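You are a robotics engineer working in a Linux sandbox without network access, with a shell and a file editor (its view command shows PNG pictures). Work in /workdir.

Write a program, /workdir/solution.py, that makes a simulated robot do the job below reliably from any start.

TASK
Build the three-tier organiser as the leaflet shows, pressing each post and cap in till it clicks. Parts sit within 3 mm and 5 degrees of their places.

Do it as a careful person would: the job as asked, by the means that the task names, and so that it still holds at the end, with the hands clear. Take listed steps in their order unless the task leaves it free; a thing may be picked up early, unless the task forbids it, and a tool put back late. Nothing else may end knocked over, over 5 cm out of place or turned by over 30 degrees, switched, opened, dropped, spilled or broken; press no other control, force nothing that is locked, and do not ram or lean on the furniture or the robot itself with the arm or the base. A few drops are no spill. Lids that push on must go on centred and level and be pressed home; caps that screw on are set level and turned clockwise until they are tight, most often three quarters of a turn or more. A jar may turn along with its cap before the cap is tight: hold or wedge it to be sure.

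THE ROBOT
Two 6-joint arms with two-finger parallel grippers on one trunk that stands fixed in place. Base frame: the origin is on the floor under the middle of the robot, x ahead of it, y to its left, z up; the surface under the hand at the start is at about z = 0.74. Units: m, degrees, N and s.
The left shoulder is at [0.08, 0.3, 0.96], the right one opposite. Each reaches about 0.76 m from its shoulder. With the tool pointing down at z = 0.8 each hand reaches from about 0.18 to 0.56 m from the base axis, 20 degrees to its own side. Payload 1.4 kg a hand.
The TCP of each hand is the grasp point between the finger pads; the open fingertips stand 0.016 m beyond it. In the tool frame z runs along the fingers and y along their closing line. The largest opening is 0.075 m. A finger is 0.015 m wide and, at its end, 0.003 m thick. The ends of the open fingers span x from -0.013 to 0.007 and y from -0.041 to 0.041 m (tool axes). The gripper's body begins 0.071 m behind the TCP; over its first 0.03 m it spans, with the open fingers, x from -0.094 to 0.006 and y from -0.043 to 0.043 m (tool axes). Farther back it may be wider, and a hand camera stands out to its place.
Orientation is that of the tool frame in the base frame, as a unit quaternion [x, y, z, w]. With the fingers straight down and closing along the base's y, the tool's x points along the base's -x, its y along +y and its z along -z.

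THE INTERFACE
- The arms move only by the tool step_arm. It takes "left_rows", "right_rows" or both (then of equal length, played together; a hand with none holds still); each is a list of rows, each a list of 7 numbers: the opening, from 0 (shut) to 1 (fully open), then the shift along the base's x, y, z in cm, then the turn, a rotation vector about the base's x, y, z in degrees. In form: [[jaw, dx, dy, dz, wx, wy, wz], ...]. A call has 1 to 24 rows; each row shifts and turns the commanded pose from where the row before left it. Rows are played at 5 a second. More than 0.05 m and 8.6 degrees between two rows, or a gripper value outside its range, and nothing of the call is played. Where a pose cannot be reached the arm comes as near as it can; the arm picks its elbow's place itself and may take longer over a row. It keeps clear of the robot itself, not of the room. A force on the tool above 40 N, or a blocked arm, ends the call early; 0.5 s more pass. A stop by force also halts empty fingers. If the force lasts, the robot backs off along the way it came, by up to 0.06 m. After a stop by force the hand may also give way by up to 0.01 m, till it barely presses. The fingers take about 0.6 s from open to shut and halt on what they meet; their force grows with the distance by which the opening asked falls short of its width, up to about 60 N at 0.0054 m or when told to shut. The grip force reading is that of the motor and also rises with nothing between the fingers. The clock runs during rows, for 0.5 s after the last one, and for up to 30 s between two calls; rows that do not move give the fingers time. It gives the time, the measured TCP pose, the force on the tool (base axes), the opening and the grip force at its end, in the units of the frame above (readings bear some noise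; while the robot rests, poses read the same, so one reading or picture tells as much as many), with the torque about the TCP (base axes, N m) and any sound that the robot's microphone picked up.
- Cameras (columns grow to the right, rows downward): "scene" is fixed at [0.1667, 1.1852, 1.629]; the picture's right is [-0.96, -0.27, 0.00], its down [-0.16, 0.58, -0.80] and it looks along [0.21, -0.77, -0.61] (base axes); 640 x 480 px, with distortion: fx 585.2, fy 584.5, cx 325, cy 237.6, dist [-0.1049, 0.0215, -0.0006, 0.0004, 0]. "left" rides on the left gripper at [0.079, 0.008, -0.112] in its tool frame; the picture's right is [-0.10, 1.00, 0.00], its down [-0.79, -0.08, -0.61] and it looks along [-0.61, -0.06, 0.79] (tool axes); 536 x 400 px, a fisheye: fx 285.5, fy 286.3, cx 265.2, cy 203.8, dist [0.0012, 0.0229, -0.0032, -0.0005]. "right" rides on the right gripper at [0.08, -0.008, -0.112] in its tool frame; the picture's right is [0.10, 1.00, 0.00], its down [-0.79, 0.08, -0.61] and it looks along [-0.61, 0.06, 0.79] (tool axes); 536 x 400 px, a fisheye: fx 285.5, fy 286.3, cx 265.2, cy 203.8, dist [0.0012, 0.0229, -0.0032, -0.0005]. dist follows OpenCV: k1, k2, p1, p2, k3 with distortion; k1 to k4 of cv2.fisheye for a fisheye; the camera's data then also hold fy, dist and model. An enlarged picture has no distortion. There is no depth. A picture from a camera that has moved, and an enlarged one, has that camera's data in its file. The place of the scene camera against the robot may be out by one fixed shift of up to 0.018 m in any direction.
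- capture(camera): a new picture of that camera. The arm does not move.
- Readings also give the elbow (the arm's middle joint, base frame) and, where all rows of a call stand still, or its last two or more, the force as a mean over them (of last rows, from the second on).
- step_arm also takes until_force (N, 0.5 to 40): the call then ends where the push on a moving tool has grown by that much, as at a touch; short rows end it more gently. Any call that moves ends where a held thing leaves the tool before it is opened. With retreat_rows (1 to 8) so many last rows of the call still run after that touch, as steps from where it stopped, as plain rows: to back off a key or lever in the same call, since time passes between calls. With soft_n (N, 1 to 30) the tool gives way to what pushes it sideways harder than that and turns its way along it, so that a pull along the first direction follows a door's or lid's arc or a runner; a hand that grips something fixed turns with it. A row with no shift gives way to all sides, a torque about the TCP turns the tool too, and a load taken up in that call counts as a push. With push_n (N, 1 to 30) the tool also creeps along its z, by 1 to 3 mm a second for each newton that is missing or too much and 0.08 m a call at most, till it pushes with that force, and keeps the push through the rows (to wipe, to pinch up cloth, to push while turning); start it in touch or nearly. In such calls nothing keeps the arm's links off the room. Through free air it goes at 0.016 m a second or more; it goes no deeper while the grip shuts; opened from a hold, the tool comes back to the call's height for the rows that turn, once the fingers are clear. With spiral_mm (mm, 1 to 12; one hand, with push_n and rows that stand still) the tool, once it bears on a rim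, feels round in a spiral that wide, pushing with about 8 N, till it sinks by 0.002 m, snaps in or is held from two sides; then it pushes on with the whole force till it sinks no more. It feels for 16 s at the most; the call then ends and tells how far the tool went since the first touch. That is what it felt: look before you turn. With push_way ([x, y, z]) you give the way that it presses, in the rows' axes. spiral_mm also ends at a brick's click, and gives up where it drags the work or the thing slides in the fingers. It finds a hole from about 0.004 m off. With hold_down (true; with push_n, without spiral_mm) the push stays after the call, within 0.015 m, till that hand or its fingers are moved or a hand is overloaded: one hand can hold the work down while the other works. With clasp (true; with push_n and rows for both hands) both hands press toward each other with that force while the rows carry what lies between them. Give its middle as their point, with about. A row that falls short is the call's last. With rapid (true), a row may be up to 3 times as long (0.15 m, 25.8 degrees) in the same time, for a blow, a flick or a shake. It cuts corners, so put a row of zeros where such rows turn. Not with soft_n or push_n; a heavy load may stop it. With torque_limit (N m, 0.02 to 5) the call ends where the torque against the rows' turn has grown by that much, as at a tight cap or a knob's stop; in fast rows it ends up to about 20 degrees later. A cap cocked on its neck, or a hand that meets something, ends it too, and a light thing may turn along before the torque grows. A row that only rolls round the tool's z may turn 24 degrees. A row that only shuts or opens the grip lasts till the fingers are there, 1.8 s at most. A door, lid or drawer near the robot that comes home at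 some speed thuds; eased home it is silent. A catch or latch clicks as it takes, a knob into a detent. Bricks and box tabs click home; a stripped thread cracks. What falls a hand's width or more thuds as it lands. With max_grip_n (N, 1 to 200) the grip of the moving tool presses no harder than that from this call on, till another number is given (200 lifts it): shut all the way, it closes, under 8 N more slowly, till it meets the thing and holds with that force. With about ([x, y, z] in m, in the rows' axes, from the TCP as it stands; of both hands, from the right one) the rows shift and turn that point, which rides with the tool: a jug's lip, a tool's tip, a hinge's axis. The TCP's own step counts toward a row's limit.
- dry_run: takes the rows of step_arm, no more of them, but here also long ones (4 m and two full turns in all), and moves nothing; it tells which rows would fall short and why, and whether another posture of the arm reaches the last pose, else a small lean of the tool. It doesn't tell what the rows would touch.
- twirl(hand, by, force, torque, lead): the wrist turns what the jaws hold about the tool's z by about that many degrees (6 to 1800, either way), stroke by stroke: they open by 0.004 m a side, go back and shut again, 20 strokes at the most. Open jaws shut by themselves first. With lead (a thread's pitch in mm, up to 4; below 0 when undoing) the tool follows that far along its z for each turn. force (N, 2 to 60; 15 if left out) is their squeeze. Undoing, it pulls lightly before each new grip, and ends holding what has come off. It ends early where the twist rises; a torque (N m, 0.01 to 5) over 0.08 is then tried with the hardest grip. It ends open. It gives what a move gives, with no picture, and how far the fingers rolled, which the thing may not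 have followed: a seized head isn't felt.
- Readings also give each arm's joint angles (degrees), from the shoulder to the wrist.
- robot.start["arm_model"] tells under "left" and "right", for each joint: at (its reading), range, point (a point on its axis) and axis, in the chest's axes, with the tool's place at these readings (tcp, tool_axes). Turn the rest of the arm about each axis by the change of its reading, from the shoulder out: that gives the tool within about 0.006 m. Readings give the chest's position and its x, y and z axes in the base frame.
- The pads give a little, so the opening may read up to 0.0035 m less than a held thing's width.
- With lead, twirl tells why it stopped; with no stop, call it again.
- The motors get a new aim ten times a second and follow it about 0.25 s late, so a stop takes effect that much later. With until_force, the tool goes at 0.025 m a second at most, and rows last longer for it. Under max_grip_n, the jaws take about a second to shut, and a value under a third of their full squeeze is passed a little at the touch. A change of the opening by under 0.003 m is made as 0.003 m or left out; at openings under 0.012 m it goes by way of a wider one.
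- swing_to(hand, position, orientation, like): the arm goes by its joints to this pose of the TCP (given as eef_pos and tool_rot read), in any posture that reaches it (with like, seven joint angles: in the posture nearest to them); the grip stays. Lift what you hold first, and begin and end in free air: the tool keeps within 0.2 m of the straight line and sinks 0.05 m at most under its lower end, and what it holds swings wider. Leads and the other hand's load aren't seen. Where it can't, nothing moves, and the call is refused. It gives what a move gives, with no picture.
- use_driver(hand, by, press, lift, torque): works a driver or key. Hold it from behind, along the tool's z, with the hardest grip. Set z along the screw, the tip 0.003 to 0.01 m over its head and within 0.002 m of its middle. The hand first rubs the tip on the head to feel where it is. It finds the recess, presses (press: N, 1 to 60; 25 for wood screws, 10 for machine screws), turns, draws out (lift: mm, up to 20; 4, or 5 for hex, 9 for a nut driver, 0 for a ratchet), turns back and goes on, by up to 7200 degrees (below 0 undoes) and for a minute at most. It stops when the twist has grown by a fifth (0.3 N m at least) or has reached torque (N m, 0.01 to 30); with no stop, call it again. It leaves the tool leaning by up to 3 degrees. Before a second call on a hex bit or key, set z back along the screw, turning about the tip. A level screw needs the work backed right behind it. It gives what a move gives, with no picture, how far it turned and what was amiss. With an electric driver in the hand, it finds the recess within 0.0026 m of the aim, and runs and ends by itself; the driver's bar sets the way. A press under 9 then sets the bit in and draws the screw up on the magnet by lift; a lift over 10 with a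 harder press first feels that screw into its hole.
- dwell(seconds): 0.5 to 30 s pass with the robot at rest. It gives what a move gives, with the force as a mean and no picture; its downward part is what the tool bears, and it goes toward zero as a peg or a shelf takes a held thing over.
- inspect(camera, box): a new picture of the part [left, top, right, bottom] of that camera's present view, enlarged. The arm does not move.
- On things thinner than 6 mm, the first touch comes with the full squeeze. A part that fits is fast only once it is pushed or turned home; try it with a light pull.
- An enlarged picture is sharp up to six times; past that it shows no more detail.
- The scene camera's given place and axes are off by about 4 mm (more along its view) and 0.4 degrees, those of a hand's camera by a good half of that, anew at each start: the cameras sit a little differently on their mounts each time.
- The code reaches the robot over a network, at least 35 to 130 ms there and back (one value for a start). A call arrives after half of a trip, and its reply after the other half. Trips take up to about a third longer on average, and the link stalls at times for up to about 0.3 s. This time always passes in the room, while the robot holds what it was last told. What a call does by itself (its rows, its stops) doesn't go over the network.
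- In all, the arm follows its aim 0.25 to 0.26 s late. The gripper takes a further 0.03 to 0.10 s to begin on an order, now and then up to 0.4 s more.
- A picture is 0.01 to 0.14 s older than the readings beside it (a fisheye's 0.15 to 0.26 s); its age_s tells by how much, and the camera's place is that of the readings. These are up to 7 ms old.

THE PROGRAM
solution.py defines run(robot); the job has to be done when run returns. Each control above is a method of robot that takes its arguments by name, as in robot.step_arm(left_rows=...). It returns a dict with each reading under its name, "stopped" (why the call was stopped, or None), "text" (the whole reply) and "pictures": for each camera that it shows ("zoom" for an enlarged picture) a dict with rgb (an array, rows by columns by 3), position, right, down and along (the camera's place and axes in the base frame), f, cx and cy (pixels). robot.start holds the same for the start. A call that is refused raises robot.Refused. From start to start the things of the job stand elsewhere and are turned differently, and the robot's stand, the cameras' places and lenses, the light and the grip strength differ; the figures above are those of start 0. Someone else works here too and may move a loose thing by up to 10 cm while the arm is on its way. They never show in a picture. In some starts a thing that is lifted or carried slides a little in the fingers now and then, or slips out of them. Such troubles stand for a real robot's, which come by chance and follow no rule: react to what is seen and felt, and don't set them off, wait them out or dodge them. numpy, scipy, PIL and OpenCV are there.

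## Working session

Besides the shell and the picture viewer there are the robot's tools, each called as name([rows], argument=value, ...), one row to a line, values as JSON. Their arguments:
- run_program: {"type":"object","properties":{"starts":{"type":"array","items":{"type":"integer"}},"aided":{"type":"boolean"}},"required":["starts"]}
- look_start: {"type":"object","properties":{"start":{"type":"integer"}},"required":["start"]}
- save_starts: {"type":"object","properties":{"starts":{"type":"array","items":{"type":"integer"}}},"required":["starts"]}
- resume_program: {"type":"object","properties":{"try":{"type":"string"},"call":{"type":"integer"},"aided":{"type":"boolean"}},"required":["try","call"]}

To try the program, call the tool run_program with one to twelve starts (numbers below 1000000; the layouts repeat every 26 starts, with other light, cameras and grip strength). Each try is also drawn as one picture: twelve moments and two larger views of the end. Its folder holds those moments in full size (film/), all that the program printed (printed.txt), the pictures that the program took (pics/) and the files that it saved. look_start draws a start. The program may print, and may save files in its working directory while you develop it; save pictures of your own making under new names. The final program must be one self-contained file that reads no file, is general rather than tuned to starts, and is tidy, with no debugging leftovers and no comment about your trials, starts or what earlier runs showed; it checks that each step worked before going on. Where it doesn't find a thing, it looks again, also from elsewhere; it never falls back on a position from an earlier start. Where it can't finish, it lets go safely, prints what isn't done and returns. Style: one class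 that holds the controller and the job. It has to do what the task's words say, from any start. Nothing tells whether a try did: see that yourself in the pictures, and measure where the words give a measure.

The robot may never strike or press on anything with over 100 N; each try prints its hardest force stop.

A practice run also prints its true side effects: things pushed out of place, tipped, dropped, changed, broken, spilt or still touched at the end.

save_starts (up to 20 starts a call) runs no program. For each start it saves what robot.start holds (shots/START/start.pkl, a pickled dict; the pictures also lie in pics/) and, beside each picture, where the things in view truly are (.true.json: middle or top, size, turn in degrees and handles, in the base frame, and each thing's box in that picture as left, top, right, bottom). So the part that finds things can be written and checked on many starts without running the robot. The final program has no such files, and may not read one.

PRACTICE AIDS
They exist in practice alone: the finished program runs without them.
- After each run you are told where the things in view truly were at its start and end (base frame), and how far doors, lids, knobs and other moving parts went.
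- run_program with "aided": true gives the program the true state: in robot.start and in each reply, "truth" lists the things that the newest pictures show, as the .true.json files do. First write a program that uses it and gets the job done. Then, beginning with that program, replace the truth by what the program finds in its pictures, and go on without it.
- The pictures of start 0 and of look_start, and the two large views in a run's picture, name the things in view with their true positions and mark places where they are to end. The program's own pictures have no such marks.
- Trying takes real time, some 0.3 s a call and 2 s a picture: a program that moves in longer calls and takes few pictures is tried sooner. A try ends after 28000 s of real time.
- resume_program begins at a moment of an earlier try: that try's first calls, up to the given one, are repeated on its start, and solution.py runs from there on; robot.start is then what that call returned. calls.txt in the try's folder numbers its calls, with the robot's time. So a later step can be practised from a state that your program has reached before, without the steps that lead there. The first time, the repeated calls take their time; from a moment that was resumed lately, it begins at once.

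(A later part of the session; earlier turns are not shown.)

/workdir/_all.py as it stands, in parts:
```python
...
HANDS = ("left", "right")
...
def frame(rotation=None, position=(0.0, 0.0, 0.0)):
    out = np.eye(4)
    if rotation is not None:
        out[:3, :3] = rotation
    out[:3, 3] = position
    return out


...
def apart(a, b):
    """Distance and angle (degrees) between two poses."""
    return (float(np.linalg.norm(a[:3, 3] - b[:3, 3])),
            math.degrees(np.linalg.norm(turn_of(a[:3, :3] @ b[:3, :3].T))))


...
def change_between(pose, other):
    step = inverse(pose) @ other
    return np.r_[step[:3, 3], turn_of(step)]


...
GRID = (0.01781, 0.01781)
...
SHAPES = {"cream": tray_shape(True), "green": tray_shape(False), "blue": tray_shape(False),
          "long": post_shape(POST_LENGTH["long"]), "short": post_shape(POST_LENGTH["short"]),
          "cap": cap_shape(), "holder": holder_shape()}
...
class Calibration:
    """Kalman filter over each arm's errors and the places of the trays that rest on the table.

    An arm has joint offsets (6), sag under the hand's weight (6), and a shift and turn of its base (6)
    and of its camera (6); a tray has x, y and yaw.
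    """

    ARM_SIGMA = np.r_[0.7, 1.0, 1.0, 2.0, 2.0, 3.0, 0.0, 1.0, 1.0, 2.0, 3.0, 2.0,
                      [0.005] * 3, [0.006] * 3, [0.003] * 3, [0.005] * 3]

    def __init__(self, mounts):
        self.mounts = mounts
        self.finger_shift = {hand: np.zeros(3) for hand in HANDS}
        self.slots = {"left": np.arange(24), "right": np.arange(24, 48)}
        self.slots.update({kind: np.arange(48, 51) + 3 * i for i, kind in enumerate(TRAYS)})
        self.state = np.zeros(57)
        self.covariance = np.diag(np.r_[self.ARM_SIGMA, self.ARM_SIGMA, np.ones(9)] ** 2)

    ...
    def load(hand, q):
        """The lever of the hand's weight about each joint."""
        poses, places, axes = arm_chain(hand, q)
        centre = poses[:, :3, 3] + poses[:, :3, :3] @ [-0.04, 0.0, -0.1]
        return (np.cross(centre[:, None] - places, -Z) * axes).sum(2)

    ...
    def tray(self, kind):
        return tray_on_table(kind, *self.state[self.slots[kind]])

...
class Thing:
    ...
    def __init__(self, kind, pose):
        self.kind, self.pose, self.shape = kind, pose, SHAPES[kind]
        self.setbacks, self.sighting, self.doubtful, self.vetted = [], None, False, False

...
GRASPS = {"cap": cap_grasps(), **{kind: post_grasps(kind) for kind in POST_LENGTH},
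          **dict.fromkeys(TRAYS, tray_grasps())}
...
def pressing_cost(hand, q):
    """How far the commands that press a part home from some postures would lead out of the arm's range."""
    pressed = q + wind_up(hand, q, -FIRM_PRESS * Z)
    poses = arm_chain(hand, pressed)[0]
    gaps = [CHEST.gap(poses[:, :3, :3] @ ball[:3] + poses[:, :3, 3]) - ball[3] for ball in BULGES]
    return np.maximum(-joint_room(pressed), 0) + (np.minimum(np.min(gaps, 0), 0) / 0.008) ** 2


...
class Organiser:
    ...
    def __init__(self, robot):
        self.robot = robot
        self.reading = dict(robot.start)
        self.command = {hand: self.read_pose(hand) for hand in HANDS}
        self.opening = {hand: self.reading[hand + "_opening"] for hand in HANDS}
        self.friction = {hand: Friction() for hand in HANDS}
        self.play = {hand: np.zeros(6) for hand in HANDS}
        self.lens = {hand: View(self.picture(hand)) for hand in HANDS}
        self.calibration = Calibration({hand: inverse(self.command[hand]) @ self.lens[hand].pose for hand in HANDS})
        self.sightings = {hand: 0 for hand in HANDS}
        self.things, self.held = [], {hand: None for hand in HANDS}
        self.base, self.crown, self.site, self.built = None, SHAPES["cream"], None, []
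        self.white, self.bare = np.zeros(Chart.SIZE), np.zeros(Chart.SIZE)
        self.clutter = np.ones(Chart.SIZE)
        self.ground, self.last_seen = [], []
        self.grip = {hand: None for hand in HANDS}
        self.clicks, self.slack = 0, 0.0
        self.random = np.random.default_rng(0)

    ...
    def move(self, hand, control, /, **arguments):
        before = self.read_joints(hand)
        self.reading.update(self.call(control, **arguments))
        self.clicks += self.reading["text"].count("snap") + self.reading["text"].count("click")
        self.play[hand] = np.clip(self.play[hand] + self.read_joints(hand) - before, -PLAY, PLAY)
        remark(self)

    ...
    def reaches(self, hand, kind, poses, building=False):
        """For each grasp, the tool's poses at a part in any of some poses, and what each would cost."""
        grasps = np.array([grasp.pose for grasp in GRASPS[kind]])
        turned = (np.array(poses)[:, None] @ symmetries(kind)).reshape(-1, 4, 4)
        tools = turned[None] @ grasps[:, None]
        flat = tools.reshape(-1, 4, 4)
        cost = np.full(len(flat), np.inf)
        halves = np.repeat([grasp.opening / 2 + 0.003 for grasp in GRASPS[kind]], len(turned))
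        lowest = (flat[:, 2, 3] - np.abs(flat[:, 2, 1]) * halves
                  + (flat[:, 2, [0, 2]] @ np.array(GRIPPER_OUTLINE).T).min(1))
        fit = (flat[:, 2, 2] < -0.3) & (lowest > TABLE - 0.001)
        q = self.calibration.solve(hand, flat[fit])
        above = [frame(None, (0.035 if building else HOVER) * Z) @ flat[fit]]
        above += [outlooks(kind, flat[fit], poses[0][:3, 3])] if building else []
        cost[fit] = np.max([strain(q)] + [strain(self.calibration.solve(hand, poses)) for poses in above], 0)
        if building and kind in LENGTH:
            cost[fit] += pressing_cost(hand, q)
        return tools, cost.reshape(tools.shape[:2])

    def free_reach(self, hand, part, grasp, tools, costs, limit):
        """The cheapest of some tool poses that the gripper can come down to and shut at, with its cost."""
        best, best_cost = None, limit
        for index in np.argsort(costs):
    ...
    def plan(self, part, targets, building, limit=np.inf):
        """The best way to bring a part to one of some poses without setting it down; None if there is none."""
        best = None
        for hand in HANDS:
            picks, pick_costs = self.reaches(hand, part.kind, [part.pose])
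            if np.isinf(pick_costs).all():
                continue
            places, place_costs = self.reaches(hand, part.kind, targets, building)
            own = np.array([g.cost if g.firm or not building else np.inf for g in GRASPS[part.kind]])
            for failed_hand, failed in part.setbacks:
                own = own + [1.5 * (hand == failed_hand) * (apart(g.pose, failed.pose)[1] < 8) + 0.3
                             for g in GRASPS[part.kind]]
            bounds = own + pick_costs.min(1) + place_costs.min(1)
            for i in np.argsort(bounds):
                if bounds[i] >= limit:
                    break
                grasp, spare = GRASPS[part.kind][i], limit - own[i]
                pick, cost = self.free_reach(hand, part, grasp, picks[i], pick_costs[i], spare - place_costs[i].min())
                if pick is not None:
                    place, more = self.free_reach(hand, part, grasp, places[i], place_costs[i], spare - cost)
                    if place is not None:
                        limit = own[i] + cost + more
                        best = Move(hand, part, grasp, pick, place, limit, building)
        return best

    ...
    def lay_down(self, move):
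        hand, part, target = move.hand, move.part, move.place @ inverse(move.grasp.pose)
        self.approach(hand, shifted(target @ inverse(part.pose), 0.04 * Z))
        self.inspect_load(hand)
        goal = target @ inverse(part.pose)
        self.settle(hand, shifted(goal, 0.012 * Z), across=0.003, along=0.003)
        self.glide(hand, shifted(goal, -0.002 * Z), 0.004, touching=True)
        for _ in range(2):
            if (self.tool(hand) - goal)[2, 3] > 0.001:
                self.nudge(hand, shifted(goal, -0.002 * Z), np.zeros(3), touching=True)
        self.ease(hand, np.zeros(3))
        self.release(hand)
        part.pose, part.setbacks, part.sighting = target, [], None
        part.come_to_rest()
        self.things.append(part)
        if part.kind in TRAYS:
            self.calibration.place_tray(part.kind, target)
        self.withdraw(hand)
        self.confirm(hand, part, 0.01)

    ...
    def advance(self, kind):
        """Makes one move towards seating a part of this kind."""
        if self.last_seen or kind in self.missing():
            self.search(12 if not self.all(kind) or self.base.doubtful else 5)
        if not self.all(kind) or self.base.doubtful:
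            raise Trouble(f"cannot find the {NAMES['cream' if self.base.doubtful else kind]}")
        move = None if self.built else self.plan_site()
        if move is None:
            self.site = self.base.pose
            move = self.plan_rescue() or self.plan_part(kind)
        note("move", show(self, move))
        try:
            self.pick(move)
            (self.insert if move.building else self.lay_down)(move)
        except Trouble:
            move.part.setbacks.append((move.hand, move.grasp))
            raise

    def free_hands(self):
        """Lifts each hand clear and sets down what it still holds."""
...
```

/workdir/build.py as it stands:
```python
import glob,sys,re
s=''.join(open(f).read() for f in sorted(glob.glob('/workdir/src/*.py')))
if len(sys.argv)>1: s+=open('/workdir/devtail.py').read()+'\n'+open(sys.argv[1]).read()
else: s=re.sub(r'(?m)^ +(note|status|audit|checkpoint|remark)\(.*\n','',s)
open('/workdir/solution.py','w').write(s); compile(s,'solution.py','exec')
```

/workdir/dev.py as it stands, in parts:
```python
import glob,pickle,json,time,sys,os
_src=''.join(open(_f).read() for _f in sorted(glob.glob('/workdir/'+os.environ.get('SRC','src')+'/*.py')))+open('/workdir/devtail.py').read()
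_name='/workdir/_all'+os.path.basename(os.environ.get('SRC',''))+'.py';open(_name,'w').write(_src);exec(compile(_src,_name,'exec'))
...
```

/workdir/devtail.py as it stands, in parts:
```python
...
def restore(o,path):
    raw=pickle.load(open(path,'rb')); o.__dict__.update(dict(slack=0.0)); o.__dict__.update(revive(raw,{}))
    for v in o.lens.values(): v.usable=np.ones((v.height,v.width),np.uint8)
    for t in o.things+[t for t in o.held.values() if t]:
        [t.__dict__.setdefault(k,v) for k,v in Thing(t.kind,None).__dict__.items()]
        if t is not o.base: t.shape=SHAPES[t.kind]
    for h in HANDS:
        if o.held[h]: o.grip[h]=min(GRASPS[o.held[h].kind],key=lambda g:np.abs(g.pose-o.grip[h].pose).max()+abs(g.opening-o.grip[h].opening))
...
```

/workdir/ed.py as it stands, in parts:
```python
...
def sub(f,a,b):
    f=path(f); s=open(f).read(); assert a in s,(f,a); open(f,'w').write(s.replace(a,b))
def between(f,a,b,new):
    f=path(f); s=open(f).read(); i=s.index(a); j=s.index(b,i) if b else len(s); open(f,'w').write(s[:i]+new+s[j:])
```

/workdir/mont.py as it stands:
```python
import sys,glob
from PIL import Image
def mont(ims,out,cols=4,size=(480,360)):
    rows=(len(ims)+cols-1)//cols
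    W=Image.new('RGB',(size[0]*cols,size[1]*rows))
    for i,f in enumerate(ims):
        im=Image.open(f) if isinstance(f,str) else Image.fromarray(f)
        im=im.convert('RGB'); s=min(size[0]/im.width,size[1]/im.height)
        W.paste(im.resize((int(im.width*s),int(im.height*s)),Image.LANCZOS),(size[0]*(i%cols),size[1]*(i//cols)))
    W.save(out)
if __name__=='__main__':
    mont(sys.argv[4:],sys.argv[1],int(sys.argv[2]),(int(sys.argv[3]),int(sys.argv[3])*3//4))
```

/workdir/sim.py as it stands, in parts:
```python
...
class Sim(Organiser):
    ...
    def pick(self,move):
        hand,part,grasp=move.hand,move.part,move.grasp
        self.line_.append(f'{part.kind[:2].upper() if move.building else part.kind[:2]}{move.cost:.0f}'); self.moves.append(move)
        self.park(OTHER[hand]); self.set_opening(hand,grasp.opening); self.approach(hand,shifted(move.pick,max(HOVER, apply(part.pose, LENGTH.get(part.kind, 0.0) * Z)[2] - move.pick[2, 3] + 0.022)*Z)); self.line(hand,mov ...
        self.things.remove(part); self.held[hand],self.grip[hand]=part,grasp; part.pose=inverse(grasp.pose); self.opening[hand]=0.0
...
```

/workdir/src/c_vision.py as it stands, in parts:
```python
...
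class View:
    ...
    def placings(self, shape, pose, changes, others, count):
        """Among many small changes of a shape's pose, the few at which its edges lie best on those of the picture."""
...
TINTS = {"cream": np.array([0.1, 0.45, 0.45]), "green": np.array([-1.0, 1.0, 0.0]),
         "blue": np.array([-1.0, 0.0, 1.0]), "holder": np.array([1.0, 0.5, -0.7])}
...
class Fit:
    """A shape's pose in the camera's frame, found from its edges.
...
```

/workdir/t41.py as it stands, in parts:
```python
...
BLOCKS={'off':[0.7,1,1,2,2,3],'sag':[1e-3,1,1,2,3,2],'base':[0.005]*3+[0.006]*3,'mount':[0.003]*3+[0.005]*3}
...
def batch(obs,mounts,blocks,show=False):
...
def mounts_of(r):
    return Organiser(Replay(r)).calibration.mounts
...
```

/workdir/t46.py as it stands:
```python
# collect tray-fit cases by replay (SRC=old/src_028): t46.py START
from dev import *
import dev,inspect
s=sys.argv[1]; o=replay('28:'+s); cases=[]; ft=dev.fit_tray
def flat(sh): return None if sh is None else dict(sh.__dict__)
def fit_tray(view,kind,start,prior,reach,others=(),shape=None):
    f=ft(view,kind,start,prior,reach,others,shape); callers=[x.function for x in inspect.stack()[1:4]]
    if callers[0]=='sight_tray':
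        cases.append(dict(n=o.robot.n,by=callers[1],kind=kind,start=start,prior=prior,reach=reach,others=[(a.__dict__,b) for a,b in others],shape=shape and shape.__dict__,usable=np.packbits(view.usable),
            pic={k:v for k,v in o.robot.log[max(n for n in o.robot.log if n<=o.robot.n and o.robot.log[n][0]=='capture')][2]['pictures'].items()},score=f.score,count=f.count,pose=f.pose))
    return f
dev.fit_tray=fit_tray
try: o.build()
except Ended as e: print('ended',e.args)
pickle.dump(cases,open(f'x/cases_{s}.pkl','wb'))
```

```bash
cd /workdir && python3 - <<'EOF'
import json,glob
for s in (0,1,2,3,7):
    for t in json.load(open(f'shots/{s}/pics/000_scene.true.json'))['things']:
        if 'tray' in t['name'] or s==0: print(s,{k:v for k,v in t.items() if k!='box'})
EOF
ls runs/028_start33 | grep -v ck_; sed -n 140,215p src/b_shapes.py; grep -rl "truth" runs/*/printed.txt | head; ls runs | head -40
```

```text
0 {'name': 'small cream tray', 'centre': [0.497, 0.05, 0.759], 'size': [0.197, 0.131, 0.038], 'yaw': 158.0, 'tilt': 0, 'foot_top_z': [0.74, 0.778]}
0 {'name': 'small green tray', 'centre': [0.535, 0.417, 0.755], 'size': [0.197, 0.131, 0.03], 'yaw': 152.0, 'tilt': 0, 'foot_top_z': [0.74, 0.77]}
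0 {'name': 'small blue tray', 'centre': [0.47, -0.404, 0.755], 'size': [0.197, 0.131, 0.03], 'yaw': 102.0, 'tilt': 0, 'foot_top_z': [0.74, 0.77]}
0 {'name': 'long post', 'centre': [0.35, 0.343, 0.8], 'size': [0.022, 0.022, 0.106], 'yaw': -95.0, 'tilt': 0, 'foot_top_z': [0.747, 0.853]}
0 {'name': 'long post', 'centre': [0.345, 0.296, 0.8], 'size': [0.022, 0.022, 0.106], 'yaw': -95.0, 'tilt': 0, 'foot_top_z': [0.747, 0.853]}
0 {'name': 'long post', 'centre': [0.341, 0.248, 0.8], 'size': [0.022, 0.022, 0.106], 'yaw': -95.0, 'tilt': 0, 'foot_top_z': [0.747, 0.853]}
0 {'name': 'long post', 'centre': [0.336, 0.2, 0.8], 'size': [0.022, 0.022, 0.106], 'yaw': -95.0, 'tilt': 0, 'foot_top_z': [0.747, 0.853]}
0 {'name': 'short post', 'centre': [0.305, 0.056, 0.75], 'size': [0.022, 0.022, 0.081], 'yaw': -153.0, 'tilt': 89, 'foot_top_z': [0.738, 0.762]}
0 {'name': 'short post', 'centre': [0.271, -0.247, 0.75], 'size': [0.022, 0.022, 0.081], 'yaw': -72.0, 'tilt': 89, 'foot_top_z': [0.738, 0.762]}
0 {'name': 'short post', 'centre': [0.589, -0.145, 0.75], 'size': [0.022, 0.022, 0.081], 'yaw': 130.0, 'tilt': 89, 'foot_top_z': [0.736, 0.764]}
0 {'name': 'short post', 'centre': [0.601, -0.213, 0.75], 'size': [0.022, 0.022, 0.081], 'yaw': -145.0, 'tilt': 89, 'foot_top_z': [0.736, 0.764]}
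0 {'name': 'post cap', 'centre': [0.257, 0.312, 0.753], 'size': [0.023, 0.023, 0.027], 'yaw': 23.0, 'tilt': 0, 'foot_top_z': [0.74, 0.767]}
0 {'name': 'post cap', 'centre': [0.358, 0.52, 0.753], 'size': [0.023, 0.023, 0.027], 'yaw': 9.0, 'tilt': 0, 'foot_top_z': [0.74, 0.767]}
0 {'name': 'post cap', 'centre': [0.441, -0.09, 0.753], 'size': [0.023, 0.023, 0.027], 'yaw': 114.0, 'tilt': 0, 'foot_top_z': [0.74, 0.767]}
0 {'name': 'post cap', 'centre': [0.253, -0.353, 0.753], 'size': [0.023, 0.023, 0.027], 'yaw': 129.0, 'tilt': 0, 'foot_top_z': [0.74, 0.767]}
0 {'name': 'post holder', 'centre': [0.348, 0.319, 0.75], 'size': [0.28, 0.056, 0.021], 'yaw': -95.0, 'tilt': 0, 'foot_top_z': [0.74, 0.761]}
1 {'name': 'small cream tray', 'centre': [0.527, 0.002, 0.759], 'size': [0.197, 0.131, 0.038], 'yaw': 177.0, 'tilt': 0, 'foot_top_z': [0.74, 0.778]}
1 {'name': 'small green tray', 'centre': [0.533, 0.299, 0.755], 'size': [0.197, 0.131, 0.03], 'yaw': 68.0, 'tilt': 0, 'foot_top_z': [0.74, 0.77]}
1 {'name': 'small blue tray', 'centre': [0.551, -0.377, 0.755], 'size': [0.197, 0.131, 0.03], 'yaw': -89.0, 'tilt': 0, 'foot_top_z': [0.74, 0.77]}
2 {'name': 'small cream tray', 'centre': [0.536, 0.083, 0.759], 'size': [0.197, 0.131, 0.038], 'yaw': 8.0, 'tilt': 0, 'foot_top_z': [0.74, 0.778]}
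2 {'name': 'small green tray', 'centre': [0.581, 0.305, 0.755], 'size': [0.197, 0.131, 0.03], 'yaw': -172.0, 'tilt': 0, 'foot_top_z': [0.74, 0.77]}
2 {'name': 'small blue tray', 'centre': [0.565, -0.24, 0.755], 'size': [0.197, 0.131, 0.03], 'yaw': -85.0, 'tilt': 0, 'foot_top_z': [0.74, 0.77]}
3 {'name': 'small cream tray', 'centre': [0.653, -0.05, 0.759], 'size': [0.197, 0.131, 0.038], 'yaw': 116.0, 'tilt': 0, 'foot_top_z': [0.74, 0.778]}
3 {'name': 'small green tray', 'centre': [0.62, 0.377, 0.755], 'size': [0.197, 0.131, 0.03], 'yaw': 113.0, 'tilt': 0, 'foot_top_z': [0.74, 0.77]}
3 {'name': 'small blue tray', 'centre': [0.667, -0.438, 0.755], 'size': [0.197, 0.131, 0.03], 'yaw': 10.0, 'tilt': 0, 'foot_top_z': [0.74, 0.77]}
7 {'name': 'small cream tray', 'centre': [0.515, -0.121, 0.759], 'size': [0.197, 0.131, 0.038], 'yaw': -128.0, 'tilt': 0, 'foot_top_z': [0.74, 0.778]}
7 {'name': 'small green tray', 'centre': [0.534, 0.221, 0.755], 'size': [0.197, 0.131, 0.03], 'yaw': 101.0, 'tilt': 0, 'foot_top_z': [0.74, 0.77]}
7 {'name': 'small blue tray', 'centre': [0.627, -0.371, 0.755], 'size': [0.197, 0.131, 0.03], 'yaw': -66.0, 'tilt': 0, 'foot_top_z': [0.74, 0.77]}
calls.txt
film
film.png
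log.pkl
notes.txt
pics
printed.txt
solution.py
    seat = length - TOP_PEG
    shape = Shape()
    shape.add_turned([(0, 0), (0, 0.0045), (0.002, PEG_RADIUS), (PEG, PEG_RADIUS), (PEG, BODY_RADIUS),
                      (seat - COLLAR, BODY_RADIUS), (seat - COLLAR, 0.0108), (seat, 0.0108), (seat, PEG_RADIUS),
                      (length - 0.003, PEG_RADIUS), (length, 0.0038), (length, 0)])
    return shape


def cap_shape():
    """A cap, with its origin at the tip of its peg."""
    shape = Shape()
    shape.add_turned([(0, 0), (0, 0.0045), (0.002, PEG_RADIUS), (CAP_PEG, PEG_RADIUS), (CAP_PEG, KNOB_RADIUS),
                      (0.022, KNOB_RADIUS), (CAP_LENGTH, 0.0085), (CAP_LENGTH, 0)])
    return shape


def tray_shape(feet):
    """A tray, with its origin in the middle of its underside."""
    shape = Shape()
    for socket in SOCKETS:
        shape.add_turned([(0, 0), (0, KNOB_RADIUS), (TRAY_HEIGHT, KNOB_RADIUS), (TRAY_HEIGHT, 0)], socket)
        shape.cylinders[-1, 3] -= MOUTH_DEPTH
        shape.add_ring(socket + TRAY_HEIGHT * Z, MOUTH, (0, 1), (-0.7, 0.7), 24, 0.5)
        shape.add_ring(socket + (TRAY_HEIGHT - MOUTH_DEPTH) * Z, BORE, (-0.7, 0.7), (-1, 0), 24, 1.5)
        if feet:
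            shape.cylinders = np.vstack([shape.cylinders, [*socket[:2], -FOOT, 0, 0.0105]])
    shape.add_box([-WALLS[0], -WALLS[1], 0], [WALLS[0], WALLS[1], FLOOR])
    for out, along, reach, half in ((X, Y, WALLS[0], WALLS[1]), (Y, X, WALLS[1], WALLS[0])):
        for out in (out, -out):
            a, b = out * reach - along * (half - 0.012), out * reach + along * (half - 0.012)
            corners = np.array([a - out * WALL / 2, b + out * WALL / 2 + WALL_HEIGHT * Z])
            shape.add_box(corners.min(0), corners.max(0))
            for face, z, normal in ((out, WALL_HEIGHT, Z), (-out, WALL_HEIGHT, Z), (out, 0, -Z)):
                shift = face * WALL / 2 + z * Z
                shape.add_line(a + shift, b + shift, face, normal, 0.6)
    for i in range(-4, 5):
        for j in range(-2, 3):
            if abs(i) + abs(j) < 6:
                shape.add_ring(np.array([GRID[0] * i, GRID[1] * j, FLOOR]), PERFORATION, (0, 1), (-1, 0), 10)
    return shape


def holder_shape():
    """A post holder, with its origin in the middle of its underside."""
    shape = Shape()
    half = HOLDER_SIZE / 2
    shape.add_box([-half[0], -half[1], 0], [half[0], half[1], HOLDER_SIZE[2]])
    for out, along in ((X, Y), (-X, Y), (Y, X), (-Y, X)):
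        for z, normal, weight in ((HOLDER_SIZE[2], Z, 0.6), (0, -Z, 0.2)):
            middle = out * half + z * Z
            shape.add_line(middle - along * half, middle + along * half, out, normal, weight)
    for hole in HOLDER_HOLES:
        shape.add_ring(hole, HOLDER_HOLE, (0, 1), (-1, 0), 24, 1.5)
    return shape


def chest_shape():
    """The robot's chest and shoulders, in the base frame."""
    shape = Shape()
    shape.add_box([-0.15, -0.47, 0.6], [0.17, 0.47, 0.88])
    for hand in HANDS:
        shape.add_turned([(-0.1, 0), (-0.1, 0.07), (0.15, 0.07), (0.15, 0)], arm_base(hand))
    return shape


CHEST = chest_shape()
SHAPES = {"cream": tray_shape(True), "green": tray_shape(False), "blue": tray_shape(False),
          "long": post_shape(POST_LENGTH["long"]), "short": post_shape(POST_LENGTH["short"]),
          "cap": cap_shape(), "holder": holder_shape()}


# ---------------------------------------------------------------- shape of the gripper, in the tool frame

FULL_OPENING, FINGERTIP = 0.075, 0.016
GRIPPER_OUTLINE = ((0.007, FINGERTIP), (-0.005, FINGERTIP), (-0.097, -0.058), (0.098, -0.11))
BULGES = np.array([[0.087, 0, -0.12, 0.024], [-0.044, 0, -0.168, 0.045], [-0.06, 0, -0.08, 0.045], [0, 0, 0, 0.02]])
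003_start19
004_start19
005_start19
006_start19
007_start0
008_start0
009_start0
010_start0
011_start0
012_start0
013_start0
014_start1
015_start1
016_start1
017_start1
018_start1
019_start1
020_start1
021_start0
021_start1
022_start20
022_start5
023_start28
023_start29
023_start30
023_start32
023_start33
023_start34
023_start35
023_start36
023_start37
023_start38
023_start39
024_start27
025_start40
025_start41
025_start42
025_start44
026_start28
026_start31
```

```bash
cd /workdir && python3 - <<'EOF'
from ed import *
between('e_world','def fit_tray(view','    return best\n','''TRAY_CHANGES = np.stack(np.meshgrid(*[np.linspace(-0.016, 0.016, 21)] * 2, np.linspace(-0.004, 0.004, 5), 0, 0,
                                    np.radians(np.linspace(-3, 3, 9))), -1).reshape(-1, 6)


def fit_tray(view, kind, start, prior, reach, others=(), shape=None):
    """Fits a tray. Its parallel edges and rows of holes can trap a fit, so other beginnings are tried too."""
    tint = None if shape else TINTS[kind]
    shape = shape or SHAPES[kind]

    def refitted(best, poses, reach):
        fits = [Fit(view, shape, pose, prior, reach, tint, others, start) for pose in poses]
        return max([best] + fits, key=lambda fit: fit.score + 0.02 * (fit is best))

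    best = Fit(view, shape, start, prior, reach, tint, others)
    for _ in range(2 if reach > 0.005 else 0):
        if best.score < 0.6:
            best = refitted(best, [best.pose @ frame(None, (i * GRID[0], j * GRID[1], 0))
                                   for i in (-1, 0, 1) for j in (-1, 0, 1) if i or j], 0.005)
    if best.score < 0.7:
        best = refitted(best, view.placings(shape, start, TRAY_CHANGES, others, 4), 0.003)
''')
EOF
cat ed.py; tail -32 src/e_world.py
```

```text
import os
def path(f): return f if os.path.exists(f) else f'/workdir/src/{f}.py'
def sub(f,a,b):
    f=path(f); s=open(f).read(); assert a in s,(f,a); open(f,'w').write(s.replace(a,b))
def between(f,a,b,new):
    f=path(f); s=open(f).read(); i=s.index(a); j=s.index(b,i) if b else len(s); open(f,'w').write(s[:i]+new+s[j:])
                                 borderType=cv2.BORDER_CONSTANT)
            heading[score > best] = yaw
            best = np.maximum(best, score)
        found = []
        while len(found) < most and best.max() > least:
            i, j = np.unravel_index(best.argmax(), self.SIZE)
            found.append((float(best[i, j]), *(self.CORNER + self.CELL * np.array([i, j])), heading[i, j]))
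            cv2.circle(best, (int(j), int(i)), int(spacing / self.CELL), -1.0, -1)
        return found


TRAY_CHANGES = np.stack(np.meshgrid(*[np.linspace(-0.016, 0.016, 21)] * 2, np.linspace(-0.004, 0.004, 5), 0, 0,
                                    np.radians(np.linspace(-3, 3, 9))), -1).reshape(-1, 6)


def fit_tray(view, kind, start, prior, reach, others=(), shape=None):
    """Fits a tray. Its parallel edges and rows of holes can trap a fit, so other beginnings are tried too."""
    tint = None if shape else TINTS[kind]
    shape = shape or SHAPES[kind]

    def refitted(best, poses, reach):
        fits = [Fit(view, shape, pose, prior, reach, tint, others, start) for pose in poses]
        return max([best] + fits, key=lambda fit: fit.score + 0.02 * (fit is best))

    best = Fit(view, shape, start, prior, reach, tint, others)
    for _ in range(2 if reach > 0.005 else 0):
        if best.score < 0.6:
            best = refitted(best, [best.pose @ frame(None, (i * GRID[0], j * GRID[1], 0))
                                   for i in (-1, 0, 1) for j in (-1, 0, 1) if i or j], 0.005)
    if best.score < 0.7:
        best = refitted(best, view.placings(shape, start, TRAY_CHANGES, others, 4), 0.003)
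    return best
```

```bash
cd /workdir && python3 - <<'EOF'
from ed import *
sub('e_world','self.setbacks, self.sighting, self.doubtful, self.vetted = [], None, False, False','self.sighting, self.doubtful, self.vetted = None, False, False')
sub('f_control','self.ground, self.last_seen = [], []','self.ground, self.last_seen, self.setbacks = [], [], []')
sub('i_plan','''            for failed_hand, failed in part.setbacks:
                own = own + [1.5 * (hand == failed_hand) * (apart(g.pose, failed.pose)[1] < 8) + 0.3
                             for g in GRASPS[part.kind]]
''','')
sub('i_plan','''            cost[fit] += pressing_cost(hand, q)
''','''            cost[fit] += pressing_cost(hand, q)
        for failed_hand, failed in self.setbacks:
            near = np.linalg.norm(flat[:, :3, 3] - failed[:3, 3], axis=1) < 0.045
            alike = (flat[:, :3, :3] * failed[:3, :3]).sum((1, 2)) > 1 + 2 * math.cos(math.radians(20))
            cost += near * (0.3 + 1.5 * (hand == failed_hand) * alike)
''')
sub('j_handle','part.pose, part.setbacks, part.sighting = target, [], None','part.pose, part.sighting = target, None')
sub('k_build','''        try:
            self.pick(move)
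            (self.insert if move.building else self.lay_down)(move)
        except Trouble:
            move.part.setbacks.append((move.hand, move.grasp))
            raise
''','''        for step, pose in ((self.pick, move.pick), (self.insert if move.building else self.lay_down, move.place)):
            try:
                step(move)
            except Trouble:
                self.setbacks.append((move.hand, pose))
                raise
''')
sub('devtail.py','dict(slack=0.0)','dict(slack=0.0,setbacks=[])')
EOF
grep -n setbacks src/*.py sim.py; ls x/cases*
```

```text
src/f_control.py:72:        self.ground, self.last_seen, self.setbacks = [], [], []
src/i_plan.py:21:        for failed_hand, failed in self.setbacks:
src/k_build.py:142:                self.setbacks.append((move.hand, pose))
sim.py:26:        self.approach(hand,shifted(move.place,0.04*Z)); self.go(hand,move.place); self.release(hand); part.pose,part.setbacks=target,[]; part.come_to_rest(); self.things.append(part); self.withdraw(hand)
x/cases_32.txt
x/cases_34.txt
```

```bash
cd /workdir && grep -h TROUBLE runs/02[1-8]*/notes.txt | sort | uniq -c | sort -rn; grep -l "left the fingers" runs/*/notes.txt; grep -h REMARK runs/02[5-8]*/notes.txt | cut -c1-110 | sed 's/[0-9.]\+/N/g' | sort | uniq -c | sort -rn | head -20
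```

```text
     25 TROUBLE there is no way to take a short post
     23 TROUBLE the organiser is not where it was
     20 TROUBLE cannot find the cap
     15 TROUBLE there is no way to take a blue tray
     14 TROUBLE there is no room to put the long post down
     14 TROUBLE the cap is not where it was
      8 TROUBLE the blue tray does not go into its seat
      5 TROUBLE the short post is not where it was
      5 TROUBLE the fingers did not get round the short post
      5 TROUBLE cannot make out the short post in the fingers
      4 TROUBLE the right arm cannot follow that line
      3 TROUBLE the left arm cannot follow that line
      2 TROUBLE the long post is not where it was
      2 TROUBLE the long post does not go into its seat
      1 TROUBLE there is no way to take a cap
      1 TROUBLE there is no room to put the green tray down
      1 TROUBLE there is no room to put the blue tray down
      1 TROUBLE the short post has moved
      1 TROUBLE the right arm stopped: stopped in row 6 (right hand): the held thing left the tool; the commanded pose is now the measured one
      1 TROUBLE the right arm stopped: stopped in row 5 (right hand): the held thing left the tool; the commanded pose is now the measured one
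      1 TROUBLE the right arm stopped: stopped in row 2 (right hand): the force on the tool passed its limit at 40 N (the readings are from after the stop); the commanded pose is now the measured one
      1 TROUBLE the right arm stopped: stopped in row 16 (right hand): the force on the tool passed its limit at 40 N (the readings are from after the stop); the commanded pose is now the measured one
      1 TROUBLE the left arm was held up (stopped in row 7 (left hand): the held thing left the tool; the commanded pose is now the measured one)
      1 TROUBLE the cream tray is not where it was
      1 TROUBLE the blue tray is not where it was
     41 REMARK N stops so far: N, the hardest at N N
      2 REMARK recalibrating right
      2 REMARK N stopped in row N (right hand): the held thing left the tool; the commanded pose is now the measured
      1 REMARK N the right forearm leant on something, up to N N stops so far: N, the hardest at N N stopped in row
      1 REMARK N the right forearm leant on something, up to N N
      1 REMARK N stops so far: N, the hardest at N N stopped in row N (right hand): the force on the tool passed i
      1 REMARK N stopped in row N (right hand): the arm was blocked; the commanded pose is now the measured one
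      1 REMARK N stopped in row N (left hand): the held thing left the tool; the commanded pose is now the measured 
      1 REMARK N right hand out of reach, approached as far as the arm can: row N (row N: joint N at its end (N is at
```

```bash
cd /workdir && grep -n -B6 -A14 "held thing left" runs/02[5-8]*/notes.txt | grep -v "relocate\|settled\|width" | cut -c1-200 | head -90
```

```text
runs/026_start50/notes.txt-49-[ck 103 t=159] long
runs/026_start50/notes.txt-50-move shift cream right cost 0.5 beta -12 pick [ 29.  60.  60.  52. 100.  52.] place [ 37.  65.  50.  57.  81. -54.]
runs/026_start50/notes.txt-51-sight cream 0.82 517 [2.26 2.97 0.36]
runs/026_start50/notes.txt-52-sight cream 0.82 503 [0.12 0.29 0.3 ]
runs/026_start50/notes.txt:55:REMARK 117 stopped in row 5 (right hand): the held thing left the tool; the commanded pose is now the measured one
runs/026_start50/notes.txt:56:TROUBLE the right arm stopped: stopped in row 5 (right hand): the held thing left the tool; the commanded pose is now the measured one
runs/026_start50/notes.txt-57-[ck 118 t=178] long
runs/026_start50/notes.txt-58-search ['cream'] right [ 6.74 38.17 68.07 77.28 65.49 82.01]
runs/026_start50/notes.txt-59-sight cream 0.84 574 [-7.64 -1.97  0.64]
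runs/026_start50/notes.txt-60-sight blue 0.74 451 [-4.58  0.73 -0.72]
runs/026_start50/notes.txt-61-move shift cream left cost 0.9 beta -0 pick [29. 54. 73. 56. 87. 90.] place [26. 54. 74. 56. 87. 22.]
runs/026_start50/notes.txt-62-sight cream 0.8 599 [ 6.78 -1.8  -1.21]
runs/026_start50/notes.txt-63-sight cream 0.81 594 [ 0.23 -0.61 -0.16]
runs/026_start50/notes.txt-66-load cream 0.79 471 [-0.64  0.06  0.68] [ 0.21 -0.2   0.36]
runs/026_start50/notes.txt-67-load cream 0.77 457 [ 0.04 -0.04  0.01] [-0.1  -0.04  0.01]
runs/026_start50/notes.txt-68-sight cream 0.8 575 [ 0.57 -0.17  0.73]
runs/026_start50/notes.txt-69-[ck 143 t=221] long
runs/026_start50/notes.txt-70-move BUILD long left cost 1.0 beta 48 pick [ 33.  54.  85.  62. 133. -72.] place [ 55.  50.  87.  67. 131. -66.]
--
runs/026_start51/notes.txt-228-move BUILD blue right cost 0.8 beta -24 pick [-21.  60.  64.  39. 111.  51.] place [ 32.  38.  55.  71.  71. -53.]
runs/026_start51/notes.txt-229-sight blue 0.77 490 [ 4.71 -2.82  0.49]
runs/026_start51/notes.txt-230-sight blue 0.75 462 [ 0.41 -0.21  1.3 ]
runs/026_start51/notes.txt-233-load blue 0.68 411 [ 0.89 -0.3   1.27] [ 0.02 -0.    0.07]
runs/026_start51/notes.txt:234:REMARK 492 stopped in row 6 (right hand): the held thing left the tool; the commanded pose is now the measured one
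runs/026_start51/notes.txt:235:TROUBLE the right arm stopped: stopped in row 6 (right hand): the held thing left the tool; the commanded pose is now the measured one
runs/026_start51/notes.txt-236-[ck 493 t=782] blue
runs/026_start51/notes.txt-237-search ['blue'] right [-21.3   20.81  88.75  69.65  79.93  97.86]
runs/026_start51/notes.txt-238-sight blue 0.75 582 [-4.52  1.85  1.58]
runs/026_start51/notes.txt-239-move BUILD blue right cost 0.7 beta -24 pick [-21.  49.  84.  22. 102.  24.] place [ 32.  37.  56.  70.  71. -53.]
runs/026_start51/notes.txt-240-sight blue 0.77 458 [ 0.36  0.37 -0.58]
runs/026_start51/notes.txt-241-sight blue 0.77 476 [0.56 0.59 0.03]
runs/026_start51/notes.txt-244-load blue 0.67 403 [-0.05 -0.22  0.63] [ 0.05 -0.14  0.06]
runs/026_start51/notes.txt-245-load blue 0.65 391 [2.1  0.01 2.91] [ 0.44  0.38 -0.1 ]
runs/026_start51/notes.txt-246-sight cream 0.65 244 [-4.18  1.49  0.11]
runs/026_start51/notes.txt-247-load blue 0.65 394 [-0.03 -0.07 -0.04] [ 0.02 -0.02 -0.01]
runs/026_start51/notes.txt-248-entry [-0.4  -0.48 13.46]
runs/026_start51/notes.txt-249-load blue 0.65 389 [ 0.07 -0.03  0.08] [-0.32 -0.2   0.11]
--
runs/028_start47/notes.txt-140-[ck 320 t=490] green
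runs/028_start47/notes.txt-141-move shift green left cost 3.1 beta -24 pick [  4.  62.  58.  36.  77. -28.] place [ 4. 70. 44. 41. 98. 21.]
runs/028_start47/notes.txt-142-sight green 0.74 503 [ 4.44 -0.04  0.01]
runs/028_start47/notes.txt-143-sight green 0.71 453 [-0.09  0.29  0.46]
runs/028_start47/notes.txt:146:REMARK 334 stopped in row 7 (left hand): the held thing left the tool; the commanded pose is now the measured one
runs/028_start47/notes.txt:147:TROUBLE the left arm was held up (stopped in row 7 (left hand): the held thing left the tool; the commanded pose is now the measured one)
runs/028_start47/notes.txt-148-[ck 336 t=512] green
runs/028_start47/notes.txt-149-search ['green'] left [-9.31 35.37 54.56 67.76 80.19 54.04]
runs/028_start47/notes.txt-150-sight green 0.76 555 [-3.72  1.58  1.63]
runs/028_start47/notes.txt-151-move shift green left cost 3.1 beta -24 pick [  4.  61.  61.  34.  77. -29.] place [ 8. 63. 58. 33. 94. 14.]
runs/028_start47/notes.txt-152-sight green 0.73 494 [ 1.47  0.1  -0.71]
runs/028_start47/notes.txt-153-sight green 0.7 451 [ 0.   -0.01  0.12]
runs/028_start47/notes.txt-156-load green 0.58 285 [-0.2   0.24 -0.2 ] [-0.24  0.41 -0.13]
runs/028_start47/notes.txt-157-load green 0.62 303 [ 0.12  0.01 -0.19] [ 0.11 -0.2  -0.03]
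runs/028_start47/notes.txt-158-sight green 0.74 492 [ 3.81 -0.96  0.67]
runs/028_start47/notes.txt-159-[ck 366 t=552] green
runs/028_start47/notes.txt-160-move BUILD green left cost 1.2 beta -24 pick [-11.  64.  55.  34.  87.  -4.] place [ 35.  32.  85.  40. 103.  34.]
runs/028_start47/notes.txt-161-sight green 0.74 506 [-0.08  1.21 -1.3 ]
```

```bash
cd /workdir && cat > t48.py <<'EOF'
from t47 import *
for s in sys.argv[1:]:
    cases=pickle.load(open(f'x/cases_{s}.pkl','rb')); t=time.time(); ch=0
    for c in cases:
        if c['score']>=0.7: continue
        a=load(c); f=fit_tray(*a)
        d=change_between(c['pose'],f.pose)*[1e3,1e3,1e3,57.3,57.3,57.3]
        if np.abs(d[:3]).max()>0.8 and f.score>0.45:
            print(s,c['n'],c['by'][:12],c['kind'],'d %.2f'%np.linalg.norm(c['start'][:3,3]),'old %.2f %d'%(c['score'],c['count']),'new %.2f %d'%(f.score,f.count),'old off',change_between(c['start'],c['pose'])[:3]*1e3,'new off',change_between(c['start'],f.pose)[[0,1,2,5]]*[1e3,1e3,1e3,57.3])
    print(s,len(cases),'cases',round(time.time()-t))
EOF
sleep 420; ls x/cases*.pkl; python3 t48.py 34 32
```

```text
x/cases_31.pkl
x/cases_34.pkl
x/cases_35.pkl
x/cases_43.pkl
34 284 sight_base cream d 0.27 old 0.53 168 new 0.69 233 old off [ 3.13  7.55 -0.12] new off [ 0.13  4.95 -0.91  1.77]
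34 288 sight_base cream d 0.26 old 0.60 195 new 0.68 241 old off [ 1.06  1.97 -2.38] new off [-2.81 -1.97 -0.68  2.58]
34 298 sight_base cream d 0.28 old 0.58 189 new 0.69 221 old off [ 1.36 -0.03  0.79] new off [-2.53 -3.67  2.9   3.35]
34 301 sight_base cream d 0.26 old 0.58 188 new 0.70 250 old off [-0.61  0.44 -0.63] new off [-4.42 -3.51  0.86  3.52]
34 313 sight_base cream d 0.27 old 0.57 182 new 0.69 248 old off [ 0.79 -1.1   0.64] new off [-2.91 -3.73  2.92  3.5 ]
34 317 sight_base cream d 0.26 old 0.60 191 new 0.70 231 old off [-0.9   0.95 -0.34] new off [-4.73 -2.56  1.15  3.36]
34 327 sight_base cream d 0.28 old 0.57 184 new 0.69 240 old off [-0.44  2.2   0.96] new off [-4.8  -2.53  2.54  3.47]
34 330 sight_base cream d 0.26 old 0.58 192 new 0.67 238 old off [-0.3  -0.26 -0.94] new off [-4.4  -5.05  0.41  4.31]
34 343 sight_base cream d 0.27 old 0.56 181 new 0.70 253 old off [-0.53 -0.82  0.87] new off [-4.38 -4.15  2.85  3.99]
34 347 sight_base cream d 0.26 old 0.58 188 new 0.70 234 old off [ 0.25 -0.28 -1.27] new off [-3.7  -4.03  0.22  3.45]
34 357 sight_base cream d 0.27 old 0.58 183 new 0.70 242 old off [1.11 0.07 0.35] new off [-3.01 -3.67  2.39  3.48]
34 360 sight_base cream d 0.26 old 0.60 192 new 0.70 230 old off [-0.33  1.76  0.25] new off [-4.59 -3.35  1.2   3.73]
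34 399 sight_base cream d 0.27 old 0.59 189 new 0.68 228 old off [ 0.2  -2.92  0.2 ] new off [-3.86 -7.25  1.66  4.26]
34 402 sight_base cream d 0.26 old 0.58 190 new 0.70 248 old off [-0.74 -0.37  0.66] new off [-4.6  -3.77  2.31  3.91]
34 413 sight_base cream d 0.28 old 0.60 194 new 0.69 244 old off [0.82 0.82 0.28] new off [-3.4  -3.62  1.72  3.23]
34 416 sight_base cream d 0.26 old 0.60 196 new 0.68 242 old off [ 0.07  0.48 -0.76] new off [-4.08 -4.72  0.    3.92]
34 427 sight_base cream d 0.27 old 0.60 196 new 0.68 230 old off [ 0.69 -1.08  0.2 ] new off [-3.42 -5.12  1.63  3.85]
34 430 sight_base cream d 0.26 old 0.61 194 new 0.70 236 old off [-0.01  1.4  -0.3 ] new off [-4.5  -4.3   0.46  3.75]
34 440 sight_base cream d 0.28 old 0.57 186 new 0.66 220 old off [-0.57 -1.72  0.55] new off [-4.66 -5.75  1.99  4.52]
34 445 sight_base cream d 0.26 old 0.56 184 new 0.66 229 old off [-0.34  1.12  0.74] new off [-4.39 -3.58  1.49  3.71]
34 459 sight_base cream d 0.27 old 0.59 183 new 0.67 223 old off [ 1.47 -1.09 -0.59] new off [-2.77 -4.85  1.24  3.51]
34 462 sight_base cream d 0.26 old 0.58 180 new 0.69 241 old off [-0.56  0.79 -0.5 ] new off [-4.57 -4.18  0.07  3.72]
34 474 sight_base cream d 0.27 old 0.56 187 new 0.69 241 old off [-0.29 -0.47  0.28] new off [-4.55 -4.74  1.57  4.12]
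34 478 sight_base cream d 0.26 old 0.59 193 new 0.69 231 old off [-0.26 -0.33 -1.  ] new off [-4.39 -4.23  0.55  3.77]
34 100 cases 37Traceback (most recent call last):
  File "/workdir/t48.py", line 3, in <module>
    cases=pickle.load(open(f'x/cases_{s}.pkl','rb')); t=time.time(); ch=0
                      ~~~~^^^^^^^^^^^^^^^^^^^^^^^^^
FileNotFoundError: [Errno 2] No such file or directory: 'x/cases_32.pkl'
```

```bash
cd /workdir && tail -2 x/cases_32.txt | cut -c1-200; python3 t48.py 31 35 43; cat > t49.py <<'EOF'
# EM for the calibration's prior mean
from t41 import *
import t41
from multiprocessing import Pool
MEAN={'off':np.array([0,-0.25,0.65,0,0,0]),'sag':np.array([0,1.5,0.85,4,5,0]),'base':np.array([0,0,-0.003,0,-0.015,0]),'mount':np.array([-0.0015,0,0,0,-0.003,0])}
m0=t41.model
def one(a):
    s,mean=a
    t41.model=lambda hand,o,p,mount: m0(hand,o,{k:p[k]+mean[k] for k in p},mount)
    obs=[o for o in pickle.load(open(f'x/obs_28_{s}.pkl','rb')) if o['ok'] and not (s==34 and 266<o['n']<486)]
    return batch(obs,mounts_of(f'28:{s}'),BLOCKS)
np.set_printoptions(precision=2,suppress=True,linewidth=200)
for it in range(2):
    with Pool(2) as p: R=p.map(one,[(s,MEAN) for s in (34,35,31,43,47,51,29,30,33,37,32)])
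    print('chi',[round(r[0]) for r in R],'ev',sum(r[1] for r in R))
    for k in MEAN:
        a=np.array([r[2][h][k] for r in R for h in HANDS]); f=1000 if k in('base','mount') else 1
        MEAN[k]=MEAN[k]+1.3*a.mean(0); print(k,MEAN[k]*f,'sd',a.std(0)*f,'left-right',(a[0::2].mean(0)-a[1::2].mean(0))*f)
EOF
OMP_NUM_THREADS=1 OPENBLAS_NUM_THREADS=1 python3 t49.py
```

```text
    raise Trouble("the organiser is not where it was")
dev.Trouble: the organiser is not where it was
31 5 look_for_tra cream d 0.53 old 0.36 206 new 0.58 401 old off [33.45 43.46  0.15] new off [17.66 21.45  1.17 -6.52]
31 440 sight_base cream d 0.28 old 0.66 437 new 0.72 469 old off [-1.59  0.37 -2.26] new off [-0.58 -0.3  -2.6   0.41]
31 71 cases 15
35 5 look_for_tra cream d 0.54 old 0.59 401 new 0.77 537 old off [-6.78 28.98  6.63] new off [-6.52 27.44  4.29 -0.42]
35 22 look_for_tra green d 0.63 old 0.40 267 new 0.53 358 old off [-5.57 -3.14 -6.21] new off [-10.93  -0.9   -1.65   1.98]
35 82 cases 17
43 9 look_for_tra cream d 0.48 old 0.41 317 new 0.61 474 old off [10.04 19.33 -3.42] new off [ 8.63 -3.05  3.02 -0.12]
43 334 sight_base cream d 0.36 old 0.39 29 new 0.67 59 old off [ 1.87 -1.31  0.33] new off [-4.11 -2.8  -1.    0.4 ]
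43 80 cases 17
chi [258, 418, 195, 177, 501, 195, 184, 189, 234, 246, 188] ev 8093.7496956781915
off [ 0.01 -0.41  0.79 -0.01 -0.11 -0.21] sd [0.53 0.49 0.45 2.42 1.27 2.34] left-right [-0.07 -0.06  0.22 -0.04 -0.63  0.46]
sag [ 0.    1.86  0.82  3.8   5.38 -0.04] sd [0.   0.5  0.66 1.22 1.51 0.05] left-right [ 0.   -0.   -0.31  0.88 -0.7  -0.02]
base [  0.06  -0.04  -2.4    1.71 -17.4    0.2 ] sd [4.87 2.27 2.04 2.6  5.8  2.22] left-right [ 0.81 -3.08 -0.89  0.44 -0.39 -0.03]
mount [-2.37  0.73  0.9  -1.88 -2.21 -0.13] sd [2.3  1.52 2.55 2.03 3.04 0.41] left-right [-1.    0.31  0.42  1.48 -0.04  0.01]
chi [259, 421, 195, 176, 501, 195, 186, 184, 232, 242, 183] ev 8081.270576091741
off [ 0.   -0.45  0.79 -0.01 -0.08 -0.15] sd [0.52 0.49 0.46 2.42 1.28 2.34] left-right [-0.07 -0.1   0.23 -0.05 -0.64  0.45]
sag [ 0.    1.87  0.83  3.82  5.63 -0.08] sd [0.   0.51 0.65 1.21 1.47 0.05] left-right [ 0.    0.04 -0.29  0.84 -0.6  -0.02]
base [  0.12  -0.08  -2.6    1.28 -16.86   0.4 ] sd [4.88 2.3  2.04 2.63 5.78 2.22] left-right [ 0.73 -3.15 -0.88  0.4  -0.28  0.02]
mount [-2.16  0.51  0.76 -1.43 -2.24 -0.15] sd [2.3  1.52 2.54 2.01 3.04 0.4 ] left-right [-1.03  0.3   0.46  1.41  0.06 -0.05]
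```

```bash
cd /workdir && python3 - <<'EOF'
from ed import *
sub('d_calib','''    ARM_SIGMA = np.r_[0.7, 1.0, 1.0, 2.0, 2.0, 3.0, 0.0, 1.0, 1.0, 2.0, 3.0, 2.0,
''','''    ARM_MEAN = np.r_[0.0, -0.45, 0.8, 0.0, 0.0, 0.0, 0.0, 1.9, 0.8, 3.8, 5.6, 0.0,
                     0.0, 0.0, -0.0026, 0.0, -0.017, 0.0, -0.002, [0.0] * 5]
    ARM_SIGMA = np.r_[0.7, 1.0, 1.0, 2.5, 2.0, 3.0, 0.0, 1.0, 1.0, 2.0, 3.0, 2.0,
''')
sub('d_calib','self.state = np.zeros(57)','self.state = np.r_[self.ARM_MEAN, self.ARM_MEAN, np.zeros(9)]')
EOF
python3 - <<'EOF'
from dev import *
print(len(Calibration.ARM_MEAN),len(Calibration.ARM_SIGMA))
EOF
cat x/full.py; cat st.sh; pgrep -af t46; python3 build.py x/full.py
```

```text
24 24
def run(robot):
    o,_=begin(robot); t=time.time()
    try: o.run()
    except BaseException: note(traceback.format_exc()); raise
    finally: print('real',round(o.robot.wait),round(time.time()-t),'troubles',open('notes.txt').read().count('TROUBLE'),'missed',open('notes.txt').read().count('MISSED'))
#!/bin/bash
# st.sh RUN : troubles per start
for d in /workdir/runs/$(printf %03d $1)_start*; do echo "${d##*start}: $(grep -E '^(TROUBLE|MISSED|REMARK [a-z]|gone|Traceback)' $d/notes.txt | cut -c1-90 | sed 's/TROUBLE //' | sort | uniq -c | tr -s ' ' | tr '\n' ';') searches $(grep -c ^search $d/notes.txt) moves $(grep -c ^move $d/notes.txt)"; done
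9112 xargs -P 2 -I{} sh -c python3 t46.py {} > x/cases_{}.txt 2>&1
9252 sh -c python3 t46.py 36 > x/cases_36.txt 2>&1
```

```bash
pkill -f t46.py; sleep 1
```

```text
(no output)
```

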